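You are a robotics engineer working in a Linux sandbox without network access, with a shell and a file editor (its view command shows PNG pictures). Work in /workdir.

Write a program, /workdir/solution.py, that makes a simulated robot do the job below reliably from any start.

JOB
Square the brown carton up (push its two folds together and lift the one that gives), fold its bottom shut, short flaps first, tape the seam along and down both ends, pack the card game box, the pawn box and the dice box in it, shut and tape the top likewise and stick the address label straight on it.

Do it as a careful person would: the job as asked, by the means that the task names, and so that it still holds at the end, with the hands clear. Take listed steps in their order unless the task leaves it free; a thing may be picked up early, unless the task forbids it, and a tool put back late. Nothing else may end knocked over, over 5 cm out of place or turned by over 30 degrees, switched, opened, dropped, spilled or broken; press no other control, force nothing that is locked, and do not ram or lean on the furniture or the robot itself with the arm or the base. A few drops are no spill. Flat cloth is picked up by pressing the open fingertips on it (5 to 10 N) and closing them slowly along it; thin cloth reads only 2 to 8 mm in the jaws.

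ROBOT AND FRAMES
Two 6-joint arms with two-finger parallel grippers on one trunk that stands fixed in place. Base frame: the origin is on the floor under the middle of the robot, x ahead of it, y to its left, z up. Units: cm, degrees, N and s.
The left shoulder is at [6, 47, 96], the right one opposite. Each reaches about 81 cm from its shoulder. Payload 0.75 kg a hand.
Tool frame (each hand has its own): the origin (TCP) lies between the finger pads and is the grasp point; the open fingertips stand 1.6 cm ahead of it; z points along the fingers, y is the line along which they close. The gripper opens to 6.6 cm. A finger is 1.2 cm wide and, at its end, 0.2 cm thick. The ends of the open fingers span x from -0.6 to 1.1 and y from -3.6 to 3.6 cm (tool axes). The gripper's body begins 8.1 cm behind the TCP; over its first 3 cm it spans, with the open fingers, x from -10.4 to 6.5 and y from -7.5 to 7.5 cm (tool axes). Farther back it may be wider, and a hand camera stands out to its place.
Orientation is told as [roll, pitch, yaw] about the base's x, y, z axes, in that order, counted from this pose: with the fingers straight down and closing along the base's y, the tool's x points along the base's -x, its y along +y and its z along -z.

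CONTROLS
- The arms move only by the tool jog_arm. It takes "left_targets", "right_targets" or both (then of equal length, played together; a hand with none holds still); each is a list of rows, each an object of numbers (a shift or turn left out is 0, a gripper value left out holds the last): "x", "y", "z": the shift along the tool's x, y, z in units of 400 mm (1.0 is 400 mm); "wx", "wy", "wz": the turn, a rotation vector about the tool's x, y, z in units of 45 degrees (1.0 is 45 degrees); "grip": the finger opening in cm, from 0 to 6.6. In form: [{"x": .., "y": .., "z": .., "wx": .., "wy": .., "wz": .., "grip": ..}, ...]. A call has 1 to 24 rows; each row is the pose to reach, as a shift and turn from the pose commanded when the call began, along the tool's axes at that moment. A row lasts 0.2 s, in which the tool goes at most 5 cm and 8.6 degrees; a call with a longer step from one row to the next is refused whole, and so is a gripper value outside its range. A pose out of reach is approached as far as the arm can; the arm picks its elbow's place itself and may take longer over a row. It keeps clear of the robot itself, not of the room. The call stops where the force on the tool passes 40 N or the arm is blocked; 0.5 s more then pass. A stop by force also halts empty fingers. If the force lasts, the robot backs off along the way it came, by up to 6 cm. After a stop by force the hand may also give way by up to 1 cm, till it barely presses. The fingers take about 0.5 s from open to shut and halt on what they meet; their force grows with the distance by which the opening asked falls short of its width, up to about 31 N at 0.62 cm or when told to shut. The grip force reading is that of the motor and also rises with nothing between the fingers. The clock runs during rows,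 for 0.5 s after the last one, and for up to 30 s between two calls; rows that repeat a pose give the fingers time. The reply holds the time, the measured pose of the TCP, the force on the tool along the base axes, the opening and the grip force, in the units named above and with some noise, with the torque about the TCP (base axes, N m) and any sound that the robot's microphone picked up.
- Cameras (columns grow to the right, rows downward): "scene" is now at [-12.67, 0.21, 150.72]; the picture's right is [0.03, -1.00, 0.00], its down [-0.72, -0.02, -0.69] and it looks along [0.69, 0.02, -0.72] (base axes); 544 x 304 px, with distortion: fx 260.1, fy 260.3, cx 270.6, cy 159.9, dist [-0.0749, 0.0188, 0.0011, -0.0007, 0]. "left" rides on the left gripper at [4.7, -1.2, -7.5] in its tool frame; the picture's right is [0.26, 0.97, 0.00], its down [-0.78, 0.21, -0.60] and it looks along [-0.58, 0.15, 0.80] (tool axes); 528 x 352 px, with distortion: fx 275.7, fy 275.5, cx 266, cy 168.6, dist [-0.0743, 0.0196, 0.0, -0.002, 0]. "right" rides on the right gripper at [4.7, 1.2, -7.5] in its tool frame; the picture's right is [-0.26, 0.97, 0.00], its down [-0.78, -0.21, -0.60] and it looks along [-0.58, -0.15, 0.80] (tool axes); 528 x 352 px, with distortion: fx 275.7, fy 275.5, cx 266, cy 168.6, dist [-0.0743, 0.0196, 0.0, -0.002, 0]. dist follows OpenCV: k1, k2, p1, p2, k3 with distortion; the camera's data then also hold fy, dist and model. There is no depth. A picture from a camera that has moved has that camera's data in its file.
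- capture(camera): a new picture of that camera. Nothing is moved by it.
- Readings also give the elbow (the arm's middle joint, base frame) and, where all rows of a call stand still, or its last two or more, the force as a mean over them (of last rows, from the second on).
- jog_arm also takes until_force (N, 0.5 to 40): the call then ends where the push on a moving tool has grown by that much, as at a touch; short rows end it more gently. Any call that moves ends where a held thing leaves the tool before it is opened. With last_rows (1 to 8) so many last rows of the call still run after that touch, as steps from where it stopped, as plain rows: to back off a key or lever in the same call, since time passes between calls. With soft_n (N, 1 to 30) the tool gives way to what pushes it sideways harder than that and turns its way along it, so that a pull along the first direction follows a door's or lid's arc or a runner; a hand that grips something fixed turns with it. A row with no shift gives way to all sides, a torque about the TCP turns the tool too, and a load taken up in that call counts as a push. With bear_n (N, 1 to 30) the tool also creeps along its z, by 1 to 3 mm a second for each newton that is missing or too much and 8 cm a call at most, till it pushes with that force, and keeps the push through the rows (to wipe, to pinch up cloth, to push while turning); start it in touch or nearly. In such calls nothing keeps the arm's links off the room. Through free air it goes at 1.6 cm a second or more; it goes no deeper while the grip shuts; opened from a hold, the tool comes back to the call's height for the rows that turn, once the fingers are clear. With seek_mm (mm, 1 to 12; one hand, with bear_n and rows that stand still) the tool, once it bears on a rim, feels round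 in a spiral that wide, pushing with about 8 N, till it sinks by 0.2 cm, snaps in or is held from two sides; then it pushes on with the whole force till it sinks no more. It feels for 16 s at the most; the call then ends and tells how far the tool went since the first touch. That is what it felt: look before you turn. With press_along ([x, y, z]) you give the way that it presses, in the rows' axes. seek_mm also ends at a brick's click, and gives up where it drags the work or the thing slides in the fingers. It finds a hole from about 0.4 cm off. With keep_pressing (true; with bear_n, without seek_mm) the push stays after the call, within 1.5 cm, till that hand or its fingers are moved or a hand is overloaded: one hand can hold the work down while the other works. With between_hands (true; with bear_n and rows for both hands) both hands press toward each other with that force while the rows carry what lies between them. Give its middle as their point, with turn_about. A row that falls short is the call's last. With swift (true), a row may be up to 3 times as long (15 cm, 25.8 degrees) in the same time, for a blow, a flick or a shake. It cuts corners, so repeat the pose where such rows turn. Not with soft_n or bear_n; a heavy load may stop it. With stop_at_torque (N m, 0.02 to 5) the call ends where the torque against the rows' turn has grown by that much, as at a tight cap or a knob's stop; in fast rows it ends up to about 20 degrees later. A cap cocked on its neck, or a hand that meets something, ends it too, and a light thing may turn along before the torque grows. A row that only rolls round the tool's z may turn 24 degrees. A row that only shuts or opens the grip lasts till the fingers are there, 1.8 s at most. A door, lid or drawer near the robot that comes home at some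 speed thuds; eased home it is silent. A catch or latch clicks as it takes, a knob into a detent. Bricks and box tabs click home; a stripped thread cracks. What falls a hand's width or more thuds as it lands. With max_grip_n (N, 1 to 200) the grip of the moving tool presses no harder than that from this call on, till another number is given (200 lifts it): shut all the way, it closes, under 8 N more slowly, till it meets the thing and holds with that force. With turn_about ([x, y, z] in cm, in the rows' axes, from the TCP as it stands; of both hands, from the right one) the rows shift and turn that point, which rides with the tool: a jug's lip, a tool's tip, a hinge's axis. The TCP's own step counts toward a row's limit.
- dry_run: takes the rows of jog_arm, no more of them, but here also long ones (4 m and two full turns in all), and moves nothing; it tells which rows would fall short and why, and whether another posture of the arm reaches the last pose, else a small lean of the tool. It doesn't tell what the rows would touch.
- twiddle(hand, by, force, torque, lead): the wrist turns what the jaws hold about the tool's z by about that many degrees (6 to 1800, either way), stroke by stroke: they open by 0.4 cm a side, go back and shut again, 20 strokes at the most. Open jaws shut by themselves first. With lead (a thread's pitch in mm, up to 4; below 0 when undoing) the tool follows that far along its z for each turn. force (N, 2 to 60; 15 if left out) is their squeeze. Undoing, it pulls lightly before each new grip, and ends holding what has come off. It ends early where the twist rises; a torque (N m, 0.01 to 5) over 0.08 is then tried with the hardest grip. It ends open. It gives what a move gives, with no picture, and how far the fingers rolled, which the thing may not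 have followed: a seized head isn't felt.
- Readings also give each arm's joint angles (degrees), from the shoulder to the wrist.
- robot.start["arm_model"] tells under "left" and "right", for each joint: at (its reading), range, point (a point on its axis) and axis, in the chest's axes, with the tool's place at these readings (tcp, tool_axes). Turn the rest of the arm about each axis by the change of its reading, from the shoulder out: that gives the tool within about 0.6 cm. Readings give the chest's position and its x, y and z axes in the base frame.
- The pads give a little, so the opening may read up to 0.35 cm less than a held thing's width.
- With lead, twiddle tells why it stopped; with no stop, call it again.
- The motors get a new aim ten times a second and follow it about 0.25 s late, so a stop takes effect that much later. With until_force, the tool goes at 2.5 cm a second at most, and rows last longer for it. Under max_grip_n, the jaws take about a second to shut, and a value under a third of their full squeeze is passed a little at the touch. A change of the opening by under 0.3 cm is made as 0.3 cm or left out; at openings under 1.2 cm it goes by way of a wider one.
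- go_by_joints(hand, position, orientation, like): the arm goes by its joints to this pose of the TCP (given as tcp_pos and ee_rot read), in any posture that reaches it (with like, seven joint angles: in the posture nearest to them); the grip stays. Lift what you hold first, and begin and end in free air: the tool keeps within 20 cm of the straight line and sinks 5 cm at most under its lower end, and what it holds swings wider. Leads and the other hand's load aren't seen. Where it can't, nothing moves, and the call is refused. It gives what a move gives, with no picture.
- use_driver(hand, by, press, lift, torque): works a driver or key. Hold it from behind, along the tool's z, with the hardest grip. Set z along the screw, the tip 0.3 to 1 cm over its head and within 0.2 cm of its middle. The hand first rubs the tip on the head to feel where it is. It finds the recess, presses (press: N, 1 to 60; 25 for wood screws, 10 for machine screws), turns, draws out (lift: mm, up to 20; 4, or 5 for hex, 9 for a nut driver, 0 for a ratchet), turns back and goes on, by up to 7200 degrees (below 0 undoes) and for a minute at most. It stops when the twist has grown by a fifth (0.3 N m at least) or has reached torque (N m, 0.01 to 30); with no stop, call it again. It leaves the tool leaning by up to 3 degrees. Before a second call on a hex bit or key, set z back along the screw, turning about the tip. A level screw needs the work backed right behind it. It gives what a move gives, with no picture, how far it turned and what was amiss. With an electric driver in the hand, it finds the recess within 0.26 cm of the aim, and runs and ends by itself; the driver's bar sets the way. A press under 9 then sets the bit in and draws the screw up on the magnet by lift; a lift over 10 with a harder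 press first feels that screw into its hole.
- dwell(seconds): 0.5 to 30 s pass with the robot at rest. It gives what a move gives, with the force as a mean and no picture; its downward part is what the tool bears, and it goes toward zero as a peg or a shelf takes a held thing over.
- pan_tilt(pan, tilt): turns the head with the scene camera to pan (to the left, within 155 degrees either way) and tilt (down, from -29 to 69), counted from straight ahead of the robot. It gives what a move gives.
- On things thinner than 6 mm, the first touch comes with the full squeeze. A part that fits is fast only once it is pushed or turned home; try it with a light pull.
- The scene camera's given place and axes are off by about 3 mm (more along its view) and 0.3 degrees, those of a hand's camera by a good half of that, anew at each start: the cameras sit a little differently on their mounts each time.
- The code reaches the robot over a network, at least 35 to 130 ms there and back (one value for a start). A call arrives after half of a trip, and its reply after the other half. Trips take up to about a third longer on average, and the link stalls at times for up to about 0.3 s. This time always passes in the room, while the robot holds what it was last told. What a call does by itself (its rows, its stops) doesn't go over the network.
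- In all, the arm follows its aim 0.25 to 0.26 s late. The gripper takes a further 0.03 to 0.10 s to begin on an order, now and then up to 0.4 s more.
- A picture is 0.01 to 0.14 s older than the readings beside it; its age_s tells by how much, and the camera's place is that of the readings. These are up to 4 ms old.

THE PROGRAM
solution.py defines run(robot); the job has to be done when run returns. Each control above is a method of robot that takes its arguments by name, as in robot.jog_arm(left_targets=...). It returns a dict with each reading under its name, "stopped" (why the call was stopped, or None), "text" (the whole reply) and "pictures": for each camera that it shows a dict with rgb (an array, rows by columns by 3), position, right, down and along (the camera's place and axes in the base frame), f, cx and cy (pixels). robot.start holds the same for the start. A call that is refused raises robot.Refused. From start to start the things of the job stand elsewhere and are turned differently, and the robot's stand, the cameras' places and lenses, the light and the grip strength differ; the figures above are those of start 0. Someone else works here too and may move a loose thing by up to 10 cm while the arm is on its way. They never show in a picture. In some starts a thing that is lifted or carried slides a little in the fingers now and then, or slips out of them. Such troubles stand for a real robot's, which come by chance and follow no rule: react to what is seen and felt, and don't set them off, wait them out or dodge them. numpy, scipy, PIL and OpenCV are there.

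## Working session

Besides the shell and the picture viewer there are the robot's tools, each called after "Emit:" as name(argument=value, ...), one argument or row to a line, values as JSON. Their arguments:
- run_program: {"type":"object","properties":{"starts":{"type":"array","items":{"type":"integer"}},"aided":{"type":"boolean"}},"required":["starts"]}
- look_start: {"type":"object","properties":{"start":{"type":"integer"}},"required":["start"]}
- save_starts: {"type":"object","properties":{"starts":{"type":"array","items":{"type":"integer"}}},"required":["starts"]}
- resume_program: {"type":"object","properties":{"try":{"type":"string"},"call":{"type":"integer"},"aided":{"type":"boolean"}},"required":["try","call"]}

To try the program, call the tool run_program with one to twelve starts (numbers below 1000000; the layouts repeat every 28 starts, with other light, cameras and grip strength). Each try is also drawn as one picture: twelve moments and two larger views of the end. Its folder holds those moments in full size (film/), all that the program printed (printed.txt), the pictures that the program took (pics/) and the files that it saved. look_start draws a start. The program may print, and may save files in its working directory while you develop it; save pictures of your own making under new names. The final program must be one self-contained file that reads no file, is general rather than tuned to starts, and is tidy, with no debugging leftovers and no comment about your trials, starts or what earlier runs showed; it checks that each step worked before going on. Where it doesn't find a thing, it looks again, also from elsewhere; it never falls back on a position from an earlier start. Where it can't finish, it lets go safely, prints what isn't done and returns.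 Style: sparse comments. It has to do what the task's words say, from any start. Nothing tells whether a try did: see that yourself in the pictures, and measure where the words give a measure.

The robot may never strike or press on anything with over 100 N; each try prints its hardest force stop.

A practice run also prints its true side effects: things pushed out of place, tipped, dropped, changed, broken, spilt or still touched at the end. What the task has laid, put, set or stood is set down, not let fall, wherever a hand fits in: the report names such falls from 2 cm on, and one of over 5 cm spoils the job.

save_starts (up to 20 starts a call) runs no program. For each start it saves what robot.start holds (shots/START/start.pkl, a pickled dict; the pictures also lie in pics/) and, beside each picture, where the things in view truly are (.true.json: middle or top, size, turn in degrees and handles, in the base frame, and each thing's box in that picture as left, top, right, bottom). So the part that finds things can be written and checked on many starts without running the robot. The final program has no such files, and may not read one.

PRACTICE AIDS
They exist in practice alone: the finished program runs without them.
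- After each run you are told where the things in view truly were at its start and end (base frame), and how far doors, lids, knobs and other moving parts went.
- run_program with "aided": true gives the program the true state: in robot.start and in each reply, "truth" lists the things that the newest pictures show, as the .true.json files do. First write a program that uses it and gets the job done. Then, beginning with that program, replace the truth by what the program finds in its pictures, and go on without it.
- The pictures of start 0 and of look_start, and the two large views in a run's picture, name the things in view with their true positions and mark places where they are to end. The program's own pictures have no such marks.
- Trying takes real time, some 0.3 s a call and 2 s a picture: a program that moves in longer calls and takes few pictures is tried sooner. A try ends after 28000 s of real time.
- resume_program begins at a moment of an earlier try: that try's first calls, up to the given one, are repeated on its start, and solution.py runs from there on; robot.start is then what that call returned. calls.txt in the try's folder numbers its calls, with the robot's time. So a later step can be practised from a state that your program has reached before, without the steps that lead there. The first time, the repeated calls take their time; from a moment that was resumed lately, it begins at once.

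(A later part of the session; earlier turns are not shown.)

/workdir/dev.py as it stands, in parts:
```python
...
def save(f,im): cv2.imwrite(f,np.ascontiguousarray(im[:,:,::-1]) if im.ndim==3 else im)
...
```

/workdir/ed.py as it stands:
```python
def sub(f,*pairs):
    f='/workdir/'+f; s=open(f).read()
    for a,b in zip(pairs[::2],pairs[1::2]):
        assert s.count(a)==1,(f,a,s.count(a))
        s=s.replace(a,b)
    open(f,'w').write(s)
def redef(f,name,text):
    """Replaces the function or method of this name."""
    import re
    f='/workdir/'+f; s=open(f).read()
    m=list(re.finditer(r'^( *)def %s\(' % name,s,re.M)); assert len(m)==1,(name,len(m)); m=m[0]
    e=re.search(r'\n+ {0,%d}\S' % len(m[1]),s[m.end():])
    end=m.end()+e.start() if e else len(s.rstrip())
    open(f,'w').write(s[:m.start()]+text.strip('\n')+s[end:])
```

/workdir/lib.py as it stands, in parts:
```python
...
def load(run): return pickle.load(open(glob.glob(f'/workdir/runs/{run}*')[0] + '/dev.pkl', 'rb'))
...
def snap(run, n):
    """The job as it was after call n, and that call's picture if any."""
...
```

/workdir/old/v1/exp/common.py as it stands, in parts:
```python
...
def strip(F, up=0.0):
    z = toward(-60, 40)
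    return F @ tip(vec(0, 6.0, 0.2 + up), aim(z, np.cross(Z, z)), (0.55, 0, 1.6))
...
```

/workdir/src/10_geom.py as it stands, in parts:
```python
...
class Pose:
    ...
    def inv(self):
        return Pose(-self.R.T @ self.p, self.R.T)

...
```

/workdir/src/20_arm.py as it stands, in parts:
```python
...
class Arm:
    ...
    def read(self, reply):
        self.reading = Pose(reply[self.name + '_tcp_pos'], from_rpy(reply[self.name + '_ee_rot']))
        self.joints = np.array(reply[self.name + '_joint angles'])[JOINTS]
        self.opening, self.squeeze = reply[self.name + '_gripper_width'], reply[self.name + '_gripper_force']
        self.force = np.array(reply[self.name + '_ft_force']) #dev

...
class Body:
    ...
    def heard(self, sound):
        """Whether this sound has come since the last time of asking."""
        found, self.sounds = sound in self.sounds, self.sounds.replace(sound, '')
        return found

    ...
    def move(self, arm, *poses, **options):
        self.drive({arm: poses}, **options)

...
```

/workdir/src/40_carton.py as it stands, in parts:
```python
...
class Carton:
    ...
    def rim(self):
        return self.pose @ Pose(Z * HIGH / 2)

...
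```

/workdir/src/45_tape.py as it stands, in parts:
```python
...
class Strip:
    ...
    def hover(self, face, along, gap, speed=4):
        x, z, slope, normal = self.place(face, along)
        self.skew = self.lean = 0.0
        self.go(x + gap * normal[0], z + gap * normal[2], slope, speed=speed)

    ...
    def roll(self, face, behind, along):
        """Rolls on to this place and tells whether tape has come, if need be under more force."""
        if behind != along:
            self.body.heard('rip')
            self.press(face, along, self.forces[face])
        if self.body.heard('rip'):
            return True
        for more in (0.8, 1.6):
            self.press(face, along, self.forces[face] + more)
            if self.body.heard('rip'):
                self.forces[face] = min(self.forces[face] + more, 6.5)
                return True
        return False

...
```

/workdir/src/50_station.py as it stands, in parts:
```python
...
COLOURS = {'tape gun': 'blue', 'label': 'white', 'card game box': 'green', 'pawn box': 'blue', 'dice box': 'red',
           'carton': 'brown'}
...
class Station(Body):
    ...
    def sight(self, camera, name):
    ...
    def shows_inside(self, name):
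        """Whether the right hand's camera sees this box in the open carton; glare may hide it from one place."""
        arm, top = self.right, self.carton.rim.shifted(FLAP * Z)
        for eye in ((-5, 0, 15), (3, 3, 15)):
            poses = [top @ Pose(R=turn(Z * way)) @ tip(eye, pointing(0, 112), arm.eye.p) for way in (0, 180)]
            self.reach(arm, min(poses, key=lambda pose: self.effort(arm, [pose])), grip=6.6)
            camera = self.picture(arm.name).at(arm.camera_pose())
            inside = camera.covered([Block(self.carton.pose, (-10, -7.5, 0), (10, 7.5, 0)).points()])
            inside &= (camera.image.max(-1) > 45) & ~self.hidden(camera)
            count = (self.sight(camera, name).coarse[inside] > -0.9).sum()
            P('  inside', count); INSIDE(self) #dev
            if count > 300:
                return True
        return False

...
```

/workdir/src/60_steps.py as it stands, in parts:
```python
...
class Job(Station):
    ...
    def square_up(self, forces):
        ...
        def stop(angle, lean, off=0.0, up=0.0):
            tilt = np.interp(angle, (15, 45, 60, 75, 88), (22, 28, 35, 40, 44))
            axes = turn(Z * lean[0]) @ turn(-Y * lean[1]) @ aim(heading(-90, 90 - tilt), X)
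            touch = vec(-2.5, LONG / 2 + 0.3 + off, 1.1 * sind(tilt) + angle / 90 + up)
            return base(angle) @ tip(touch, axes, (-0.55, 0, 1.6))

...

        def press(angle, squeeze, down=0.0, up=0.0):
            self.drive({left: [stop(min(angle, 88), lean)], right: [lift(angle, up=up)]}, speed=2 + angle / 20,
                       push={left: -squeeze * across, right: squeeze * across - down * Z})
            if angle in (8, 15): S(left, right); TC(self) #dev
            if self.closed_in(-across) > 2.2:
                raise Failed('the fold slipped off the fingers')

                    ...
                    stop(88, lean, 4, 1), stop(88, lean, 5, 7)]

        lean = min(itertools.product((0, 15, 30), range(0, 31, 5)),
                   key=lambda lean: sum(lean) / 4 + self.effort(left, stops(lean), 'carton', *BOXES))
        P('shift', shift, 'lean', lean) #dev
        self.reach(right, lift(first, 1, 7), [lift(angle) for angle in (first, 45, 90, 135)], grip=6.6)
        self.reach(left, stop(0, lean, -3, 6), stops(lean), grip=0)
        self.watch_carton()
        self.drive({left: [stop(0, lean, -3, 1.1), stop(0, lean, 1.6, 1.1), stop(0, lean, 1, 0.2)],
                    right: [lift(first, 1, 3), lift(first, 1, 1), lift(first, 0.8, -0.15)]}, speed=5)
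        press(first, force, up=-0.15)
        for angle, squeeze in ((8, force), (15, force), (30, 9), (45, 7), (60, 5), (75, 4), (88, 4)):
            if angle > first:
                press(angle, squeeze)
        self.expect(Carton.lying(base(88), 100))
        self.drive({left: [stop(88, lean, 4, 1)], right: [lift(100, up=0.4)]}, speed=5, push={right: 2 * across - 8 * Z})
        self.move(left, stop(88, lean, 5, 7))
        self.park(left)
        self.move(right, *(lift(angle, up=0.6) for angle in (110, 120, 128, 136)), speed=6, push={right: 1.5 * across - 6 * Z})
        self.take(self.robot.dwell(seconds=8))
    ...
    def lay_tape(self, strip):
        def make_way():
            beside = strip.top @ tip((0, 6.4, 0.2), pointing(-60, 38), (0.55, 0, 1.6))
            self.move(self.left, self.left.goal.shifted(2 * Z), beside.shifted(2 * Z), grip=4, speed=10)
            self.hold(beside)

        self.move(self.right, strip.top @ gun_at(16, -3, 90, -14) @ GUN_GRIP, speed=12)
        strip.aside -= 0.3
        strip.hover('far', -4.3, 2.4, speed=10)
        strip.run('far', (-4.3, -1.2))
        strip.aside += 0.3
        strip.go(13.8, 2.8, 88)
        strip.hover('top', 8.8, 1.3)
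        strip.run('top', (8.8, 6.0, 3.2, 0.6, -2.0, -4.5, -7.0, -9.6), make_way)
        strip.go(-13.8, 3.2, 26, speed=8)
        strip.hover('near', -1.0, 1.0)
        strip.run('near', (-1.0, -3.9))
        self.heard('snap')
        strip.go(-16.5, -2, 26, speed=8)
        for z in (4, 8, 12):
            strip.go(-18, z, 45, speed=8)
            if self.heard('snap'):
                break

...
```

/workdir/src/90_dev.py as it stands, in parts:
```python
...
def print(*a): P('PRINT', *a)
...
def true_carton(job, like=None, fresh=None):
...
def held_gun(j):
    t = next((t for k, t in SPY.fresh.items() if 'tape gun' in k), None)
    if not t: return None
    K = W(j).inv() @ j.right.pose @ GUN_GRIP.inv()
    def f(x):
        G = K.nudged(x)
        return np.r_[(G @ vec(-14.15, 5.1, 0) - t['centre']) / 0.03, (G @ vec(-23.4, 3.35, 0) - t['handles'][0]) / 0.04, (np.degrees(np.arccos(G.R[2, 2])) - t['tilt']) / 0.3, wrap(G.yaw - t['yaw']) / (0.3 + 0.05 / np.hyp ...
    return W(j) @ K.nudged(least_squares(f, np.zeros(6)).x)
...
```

```bash
cd /workdir
python3 - <<'E'
from ed import *
sub('src/60_steps.py',
"push={left: -squeeze * across, right: squeeze * across - down * Z})", "push={left: -squeeze * across - 3.5 * Z * (angle < 20), right: squeeze * across})",
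"def press(angle, squeeze, down=0.0, up=0.0):", "def press(angle, squeeze, up=0.0):",
"stop(0, lean, 1.6, 1.1), stop(0, lean, 1, 0.2)],", "stop(0, lean, 1.6, 1.1), stop(0, lean, 1.2, 0.3)],",
'''        press(first, force, up=-0.15)
''','''        self.move(left, stop(0, lean, 0.9), speed=2, push={left: -3.5 * Z})
        press(first, force, up=-0.15)
''',
"strip.hover('far', -4.3, 2.4, speed=10)", "strip.hover('far', -4.1, 2.4, speed=10)",
"(-4.3, -1.2))", "(-4.1, -1.2))",
'''        strip.hover('near', -1.0, 1.0)
        strip.run('near', (-1.0, -3.9))''','''        strip.aside += 0.3
        strip.hover('near', -1.0, 1.0)
        strip.run('near', (-1.0, -3.6))''')
sub('src/50_station.py', "count = (self.sight(camera, name).coarse[inside] > -0.9).sum()", "count = (self.sight(camera, name).coarse[inside] > (-0.9 if COLOURS[name] == 'green' else 0)).sum()")
sub('src/45_tape.py', '''        for more in (0.8, 1.6):
            self.press(face, along, self.forces[face] + more)
            if self.body.heard('rip'):
                self.forces[face] = min(self.forces[face] + more, 6.5)
''','''        for force in np.arange(self.forces[face] + 0.8, 6.5, 0.8):
            self.press(face, along, force)
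            if self.body.heard('rip'):
                self.forces[face] = force
''')
E
cat > tmp/t.py <<'E'
from lib import *
import glob
for run in ['068_start3','068_start4','068_start5','070_start8','070_start16','070_start17','072_start9','072_start10','072_start11','072_start12','073_start14','073_start15','073_start18','073_start19']:
    d=load(run); out=[]; rim=None; last=None; ys={}
    for e in d['log']:
        if e['call']=='capture' and 'fold_long_flaps' in e['fn'] and 'see_carton' in e['fn'] and 'swivel' not in e['fn']:
            j,_=snap(run,e['n']); rim=true_carton(j,j.carton).rim; ys={'far':[],'top0':[],'top1':[],'near':[]}; out.append(ys)
        if 'press' in e['fn'] and 'go' in e['fn']:
            j,_=snap(run,e['n']); G=held_gun(j)
            if G: p=rim.inv()@G.p; ys['far' if p[0]>11 else 'near' if p[0]<-11 else 'top0' if p[0]>0 else 'top1'].append(p[1])
    print(run[-7:], ' | '.join(' '.join(f"{k[0]} {min(v[:3] if k[0]!='t' else v):+.1f}..{max(v[:3] if k[0]!='t' else v):+.1f}" for k,v in ys.items() if v) for ys in out if ys['far']))
E
python3 -c "exec(open('tmp/t.py').read())"; python3 -c "
from PIL import Image
a=Image.open('/workdir/runs/073_start15/film.png'); print(a.size); w,h=a.size; a.crop((0,int(h*0.56),w,h)).save('/workdir/tmp/m.png')"
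```

```text
_start3 f -0.3..+0.4 t -0.4..+0.1 t -0.6..-0.0 n -0.7..-0.6 | f -0.5..+0.1 t -0.6..+0.0 t -0.8..-0.4 n -1.4..-0.4
_start4 f -0.5..+0.1 t -0.1..+0.4 t +0.0..+0.3 n -0.3..+0.1 | f -0.1..+0.4 t -0.1..+0.6 t +0.0..+0.5 n -0.5..-0.1
_start5 f -0.2..+0.5 t +0.2..+0.6 t +0.0..+0.5 n -0.3..-0.1 | f -0.2..+0.5 t -0.1..+0.7 t -0.0..+0.0 n -0.2..-0.1 | f +0.1..+0.9 t +0.1..+0.7 t +0.1..+0.6 n +0.1..+0.2
_start8 f -0.2..+0.2 t -0.1..+0.5 t -0.5..+0.0 n -0.5..-0.4 | f -0.8..-0.3 t -0.7..+0.3 t -0.6..-0.3 n -1.6..-0.7
start16 f +1.4..+1.9 t +0.0..+0.9 t -0.1..+0.2 n -0.7..-0.4 | f -0.6..-0.2 t -0.9..-0.2 t -1.0..-0.8 n -1.7..-1.0
start17 f +0.1..+0.4 t -0.2..+0.2 t -0.4..+0.2 n -0.2..-0.0 | f -0.8..-0.5 t -1.1..-0.4 t -0.8..-0.4 n -1.0..-0.5
_start9 f -1.1..-0.8 t -0.9..-0.2 t -0.5..+0.2 n -0.6..-0.4 | f -0.7..-0.0 t -0.4..-0.2 t -0.6..-0.2 n -0.9..-0.4
start10 f -0.6..+0.8 t +0.3..+0.7 t +0.4..+0.8 n -0.0..+0.1 | f -0.3..+0.6 t -0.3..+0.6 t +0.1..+0.5 n -0.2..+0.1
start11 f -0.8..+0.1 t -0.4..+0.4 t -0.7..-0.2 n -1.0..-0.5 | f -0.8..-0.3 t -0.6..-0.1 t -0.7..-0.4 n -0.9..-0.6
start12 f -0.8..+0.0 t -0.1..+0.1 t -0.5..+0.1 n -1.1..-0.4
start14 f -0.7..+0.5 t -0.2..+0.4 t -0.3..+0.1 n -0.3..-0.2 | f -0.5..-0.2 t -0.2..+0.2 t -0.3..+0.0 n -0.5..-0.4
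start15 f -0.6..-0.1 t -0.7..-0.3 t -0.9..-0.6 n -1.3..-1.1 | f -0.1..+0.6 t -0.3..+0.2 t -0.3..+0.3 n -0.6..-0.5 | f +0.0..+0.5 t -0.1..+0.5 t -0.0..+0.2 n -1.1..-0.2
start18 f -0.0..+0.3 t -0.7..+0.2 t -0.3..+0.0 n -0.6..-0.4 | f +0.3..+0.6 t -0.1..+0.7 t -0.2..+0.2 n -0.7..-0.2
start19 f -0.7..-0.1 t -0.8..-0.3 t -0.9..-0.4 n -0.9..-0.7
(1280, 1000)
```

View /workdir/tmp/m.png

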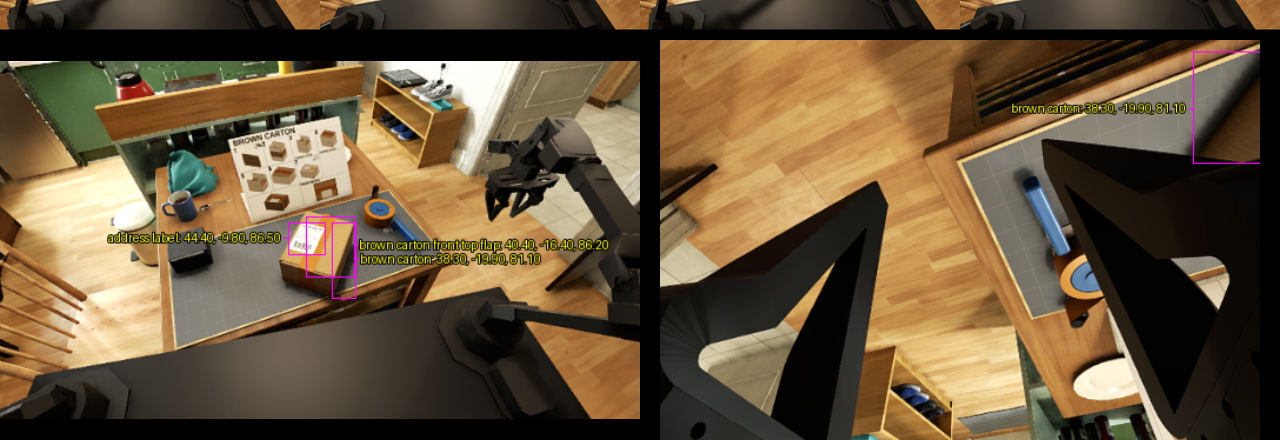

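```bash
cd /workdir && wc -l src/* && grep -n "aside += " src/*
```

```text
Run 057: fingertip ENDS are frictionless on walls (squeeze does not lift). Call 220 = bottom taped, gun back, hands free. Trying V-block corner grip with pad edges.
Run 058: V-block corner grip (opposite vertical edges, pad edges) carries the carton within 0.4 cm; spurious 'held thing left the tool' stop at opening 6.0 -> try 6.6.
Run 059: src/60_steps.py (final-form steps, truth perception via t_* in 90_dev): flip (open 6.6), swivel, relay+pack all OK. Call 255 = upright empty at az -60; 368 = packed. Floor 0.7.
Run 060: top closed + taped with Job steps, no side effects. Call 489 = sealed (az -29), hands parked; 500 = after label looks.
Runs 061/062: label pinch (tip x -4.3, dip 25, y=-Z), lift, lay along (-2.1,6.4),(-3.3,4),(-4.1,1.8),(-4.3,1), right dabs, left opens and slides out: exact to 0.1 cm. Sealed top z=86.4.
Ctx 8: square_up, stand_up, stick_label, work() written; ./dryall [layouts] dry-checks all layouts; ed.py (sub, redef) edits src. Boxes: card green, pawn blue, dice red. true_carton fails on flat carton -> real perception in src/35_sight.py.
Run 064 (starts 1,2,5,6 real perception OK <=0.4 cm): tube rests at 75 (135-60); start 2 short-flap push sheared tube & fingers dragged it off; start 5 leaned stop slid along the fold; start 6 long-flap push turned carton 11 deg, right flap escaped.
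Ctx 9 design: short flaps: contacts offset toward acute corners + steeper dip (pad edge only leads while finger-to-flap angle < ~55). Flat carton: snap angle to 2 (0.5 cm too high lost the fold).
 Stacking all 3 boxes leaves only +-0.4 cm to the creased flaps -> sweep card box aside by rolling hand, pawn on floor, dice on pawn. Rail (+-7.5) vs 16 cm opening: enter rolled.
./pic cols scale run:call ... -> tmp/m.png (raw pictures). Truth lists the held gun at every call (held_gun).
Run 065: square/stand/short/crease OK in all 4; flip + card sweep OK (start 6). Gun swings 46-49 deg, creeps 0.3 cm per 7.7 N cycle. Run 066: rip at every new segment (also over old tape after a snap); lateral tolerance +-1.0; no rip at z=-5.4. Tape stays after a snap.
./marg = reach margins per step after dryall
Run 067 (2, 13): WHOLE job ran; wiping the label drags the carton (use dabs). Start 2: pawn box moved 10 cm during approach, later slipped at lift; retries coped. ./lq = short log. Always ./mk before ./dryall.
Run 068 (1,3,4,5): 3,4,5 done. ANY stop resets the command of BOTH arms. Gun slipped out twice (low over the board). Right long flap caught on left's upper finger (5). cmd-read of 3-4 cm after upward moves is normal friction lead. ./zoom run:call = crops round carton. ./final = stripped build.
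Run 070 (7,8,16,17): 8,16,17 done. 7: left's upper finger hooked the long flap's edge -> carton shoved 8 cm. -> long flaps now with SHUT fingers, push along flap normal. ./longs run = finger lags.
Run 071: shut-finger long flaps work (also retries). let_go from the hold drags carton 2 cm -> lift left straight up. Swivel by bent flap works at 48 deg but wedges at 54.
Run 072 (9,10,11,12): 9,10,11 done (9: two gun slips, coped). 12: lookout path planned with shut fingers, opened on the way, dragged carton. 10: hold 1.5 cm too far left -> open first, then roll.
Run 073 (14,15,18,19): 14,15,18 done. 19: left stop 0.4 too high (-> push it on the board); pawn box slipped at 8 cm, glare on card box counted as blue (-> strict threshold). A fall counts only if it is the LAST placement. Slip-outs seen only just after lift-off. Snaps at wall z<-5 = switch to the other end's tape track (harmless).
   212 src/10_geom.py
   433 src/20_arm.py
    95 src/30_board.py
   102 src/35_sight.py
    73 src/40_carton.py
   120 src/45_tape.py
   263 src/50_station.py
   682 src/60_steps.py
   188 src/90_dev.py
  2168 total
src/45_tape.py:101:                self.aside += 0.4 * first * np.sign(shift)
src/60_steps.py:350:        strip.aside += 0.3
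src/60_steps.py:355:        strip.aside += 0.3
```

```bash
cd /workdir && sed -n 300,400p src/60_steps.py && cat src/45_tape.py
```

```text
        def easiest():
            """At the end of the wrist's roll or of the arm's reach, the gun is first turned or drawn nearer a little."""
            best = min(itertools.product(range(-12, 13, 4), range(0, 10, 3)),
                       key=lambda easing: arm.best_track(way(*easing))[1] + 2 * abs(easing[0]) + easing[1])
            P('gun', best) #dev
            return way(*best)

        self.tidy_gun()
        poses = easiest()
        self.reach(arm, poses[0], poses[1:], grip=6.6)
        self.gun_taken = self.confirm(arm, 'tape gun')
        self.gun_way = easiest()
        self.reach(arm, self.gun_way[0], self.gun_way[1:])
        self.move(arm, self.gun_way[1].shifted(4.5 * Z), speed=8, grip=5.5)
        self.settle(arm)
        self.confirm(arm, 'tape gun', close=True)
        self.move(arm, self.gun_way[1], speed=6)
        self.seize(arm, 'tape gun', 1.7, 3.2, 12)
        del self.things['tape gun']
        arm.load = (0.2, GUN_GRIP.inv() @ vec(-15, 4.5, 0))
        self.move(arm, *self.gun_way[2:-1], speed=6)
        self.grip(arm, 0)
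        arm.load, arm.cargo = (0.35, GUN_GRIP.inv() @ vec(-12, 4.5, 0)), GUN_GRIP.inv() @ GUN_OUTLINE
        self.move(arm, self.gun_way[-1], speed=8)
        aside = np.r_[-14, arm.goal_joints[1:]]
        self.way_back = [np.r_[aside[:5], -65], aside, arm.goal_joints]
        self.glide(arm, aside, self.way_back[0])

    def return_gun(self):
        arm = self.right
        self.glide(arm, *self.way_back)
        self.move(arm, self.gun_way[-2].shifted(0.2 * Z), speed=6)
        arm.load, arm.cargo = (0.2, GUN_GRIP.inv() @ vec(-15, 4.5, 0)), np.zeros((0, 3))
        self.grip(arm, 0, 12)
        self.move(arm, *self.gun_way[-3:0:-1], speed=6)
        self.release(arm, 5.5)
        self.note('tape gun', self.gun_taken)
        self.move(arm, arm.goal.shifted(9 * Z), speed=8)

    def lay_tape(self, strip):
        def make_way():
            beside = strip.top @ tip((0, 6.4, 0.2), pointing(-60, 38), (0.55, 0, 1.6))
            self.move(self.left, self.left.goal.shifted(2 * Z), beside.shifted(2 * Z), grip=4, speed=10)
            self.hold(beside)

        self.move(self.right, strip.top @ gun_at(16, -3, 90, -14) @ GUN_GRIP, speed=12)
        strip.aside -= 0.3
        strip.hover('far', -4.1, 2.4, speed=10)
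        strip.run('far', (-4.1, -1.2))
        strip.aside += 0.3
        strip.go(13.8, 2.8, 88)
        strip.hover('top', 8.8, 1.3)
        strip.run('top', (8.8, 6.0, 3.2, 0.6, -2.0, -4.5, -7.0, -9.6), make_way)
        strip.go(-13.8, 3.2, 26, speed=8)
        strip.aside += 0.3
        strip.hover('near', -1.0, 1.0)
        strip.run('near', (-1.0, -3.6))
        self.heard('snap')
        strip.go(-16.5, -2, 26, speed=8)
        for z in (4, 8, 12):
            strip.go(-18, z, 45, speed=8)
            if self.heard('snap'):
                break

    def tape(self):
        strip, trail = Strip(self, self.carton.rim), self.right.trail.copy()
        try:
            self.lay_tape(strip)
        finally:
            strip.leave()
            self.right.trail = trail
            self.move(self.left, self.left.goal.shifted(4 * Z), speed=8)
            GT(self) #dev
            try:
                if self.right.held:
                    self.return_gun()
            except Failed as trouble:
                print(trouble)
                self.let_go()

    def seal(self):
        try:
            self.fold_long_flaps()
        except Jammed:
            self.let_go()
            if max(self.see_carton(LONG_SIDES).flaps[2:]) < 20:
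                for side in ENDS:
                    self.crease(side)
            self.fold_long_flaps()
        try:
            self.take_gun()
        except Failed:
            self.move(self.left, self.left.goal.shifted(5 * Z), speed=8)
            raise
        GT(self) #dev
        self.tape()
        if self.see_carton([list(LONG_SIDES)]).flaps[RIGHT_SIDE] < 67:
            raise Failed('the tape does not hold the flaps')
        self.carton.flaps[2:] = 90



# The gun's frame: the origin in the roller, x from the handle to the roller, y toward the roll.
GUN_TILT, GUN_PIVOT = 45, vec(-19.3, 3.35, 0)
GUN_OUTLINE = np.array([(x, y, z) for x, y in ((1, -1), (0, 3), (-7, 10), (-14, 10), (-12, 0.5)) for z in (-2.9, 2.7)]
                       + [(-29.5, 3.35, 0)])
WALL_ROLL, TOP_ROLL = 12.6, 1.5


def gun_grip(tilt):
    """The tool in the gun's frame once the gun has swung by this angle in the fingers."""
    return tip((-18.7, 3.35, -1.7), turn(180 * Z) @ DOWN).turned(-tilt * Y, vec(-18.7, 0, -1.3))


GUN_GRIP = gun_grip(GUN_TILT + 2)


def tipped(gun, angle):
    """The tool's pose when it has raised the lying gun about its nose by this angle."""
    return gun.turned(gun.R @ Y * angle, gun @ vec(1.0, -0.5, -2.9)) @ gun_grip(angle)


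def gun_at(x, z, slope, y=0.0):
    """The gun in the frame on the carton's top, whose x runs along the seam away from the robot."""
    axes = np.column_stack([vec(cosd(slope), 0, -sind(slope)), vec(sind(slope), 0, cosd(slope)), -Y])
    return Pose((x, y, z), axes)


class Strip:
    """Lays tape with the held gun; the rip of the roll tells that it sticks."""

    def __init__(self, body, top):
        self.body, self.arm, self.top = body, body.right, top
        self.skew = self.slide = self.aside = self.lean = 0.0
        self.forces = {'far': 4.8, 'top': 4.8, 'near': 5.4}

    def held(self, skew):
        return GUN_GRIP.turned(-Z * skew, GUN_PIVOT).shifted(-X * self.slide)

    def roller(self, skew=None):
        return (self.top.inv() @ self.arm.pose @ self.held(self.skew if skew is None else skew).inv()).p

    def go(self, x, z, slope, push=np.zeros(3), speed=4):
        self.arm.contact = self.held(self.skew).inv().p
        pose = self.top @ gun_at(x, z, slope, self.aside + self.lean) @ self.held(self.skew)
        self.body.move(self.arm, pose, speed=speed, push={self.arm: self.top.R @ push})
        TR(self, push) #dev

    @staticmethod
    def place(face, along):
        """Where the roller stands on this face, the gun's slope there, and the face's normal."""
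        if face == 'top':
            return along, TOP_ROLL, 73 + 0.7 * along, Z
        return (WALL_ROLL, along, 95, X) if face == 'far' else (-WALL_ROLL, along, 24, -X)

    def hover(self, face, along, gap, speed=4):
        x, z, slope, normal = self.place(face, along)
        self.skew = self.lean = 0.0
        self.go(x + gap * normal[0], z + gap * normal[2], slope, speed=speed)

    def press(self, face, along, force):
        """Rolls there under this force, and learns from the touch how the gun has given way in the fingers."""
        x, z, slope, normal = self.place(face, along)
        self.go(x, z, slope, -force * normal)
        if face == 'far':
            self.skew = min(np.arange(-3, 16, 0.25), key=lambda skew: abs(self.roller(skew)[0] - x))
        else:
            self.slide = np.clip(self.slide + (self.roller() - (x, 0, z)) @ normal, -2, 2)
        self.lean = np.clip(self.lean + 0.6 * (self.aside - self.roller()[1]), -0.6, 0.6)

    def land(self, face, along):
        self.hover(face, along, 0.6)
        self.body.settle(self.arm)
        self.press(face, along, 3)
        self.press(face, along, self.forces[face])

    def roll(self, face, behind, along):
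        """Rolls on to this place and tells whether tape has come, if need be under more force."""
        if behind != along:
            self.body.heard('rip')
            self.press(face, along, self.forces[face])
        if self.body.heard('rip'):
            return True
        for force in np.arange(self.forces[face] + 0.8, 6.5, 0.8):
            self.press(face, along, force)
            if self.body.heard('rip'):
                self.forces[face] = force
                return True
        return False

    def stick(self, face, behind, along):
        """Lays the tape up to this place; where none comes, the roller is off the seam and tries to either side."""
        middle, first = self.aside, behind == along
        for shift in (0, -0.9, 0.9, -1.9, 1.9):
            if shift:
                self.hover(face, along, 1.0)
                self.aside = middle + shift
                self.hover(face, behind, 1.0)
                self.land(face, behind)
            if self.roll(face, behind, along):
                self.aside += 0.4 * first * np.sign(shift)
                return
        raise Failed('the tape has not stuck all along')

    def run(self, face, stations, halfway=None):
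        self.body.heard('rip')
        self.land(face, stations[0])
        for k, along in enumerate(stations):
            self.stick(face, stations[max(k - 1, 0)], along)
            if k == 2 and halfway:
                halfway()
        P(face, f'f{self.forces[face]:.1f} sk{self.skew:.0f} sl{self.slide:.1f} y{self.aside:.1f}', *ROLL); ROLL.clear() #dev
        self.hover(face, stations[-1], 1.2)

    def leave(self):
        """Takes the gun from wherever it is to the carton's right."""
        gun = self.top.inv() @ self.arm.goal @ GUN_GRIP.inv()
        out = gun.shifted(X * np.sign(gun.p[0]) * 2 * (gun.p[2] < 1 and abs(gun.p[0]) > 11))
        up = out.shifted(Z * max(0, 4 - gun.p[2]))
        self.body.move(self.arm, *(self.top @ pose @ GUN_GRIP for pose in (out, up, gun_at(0.7 * gun.p[0], 6, 75, -22))), speed=12)
```

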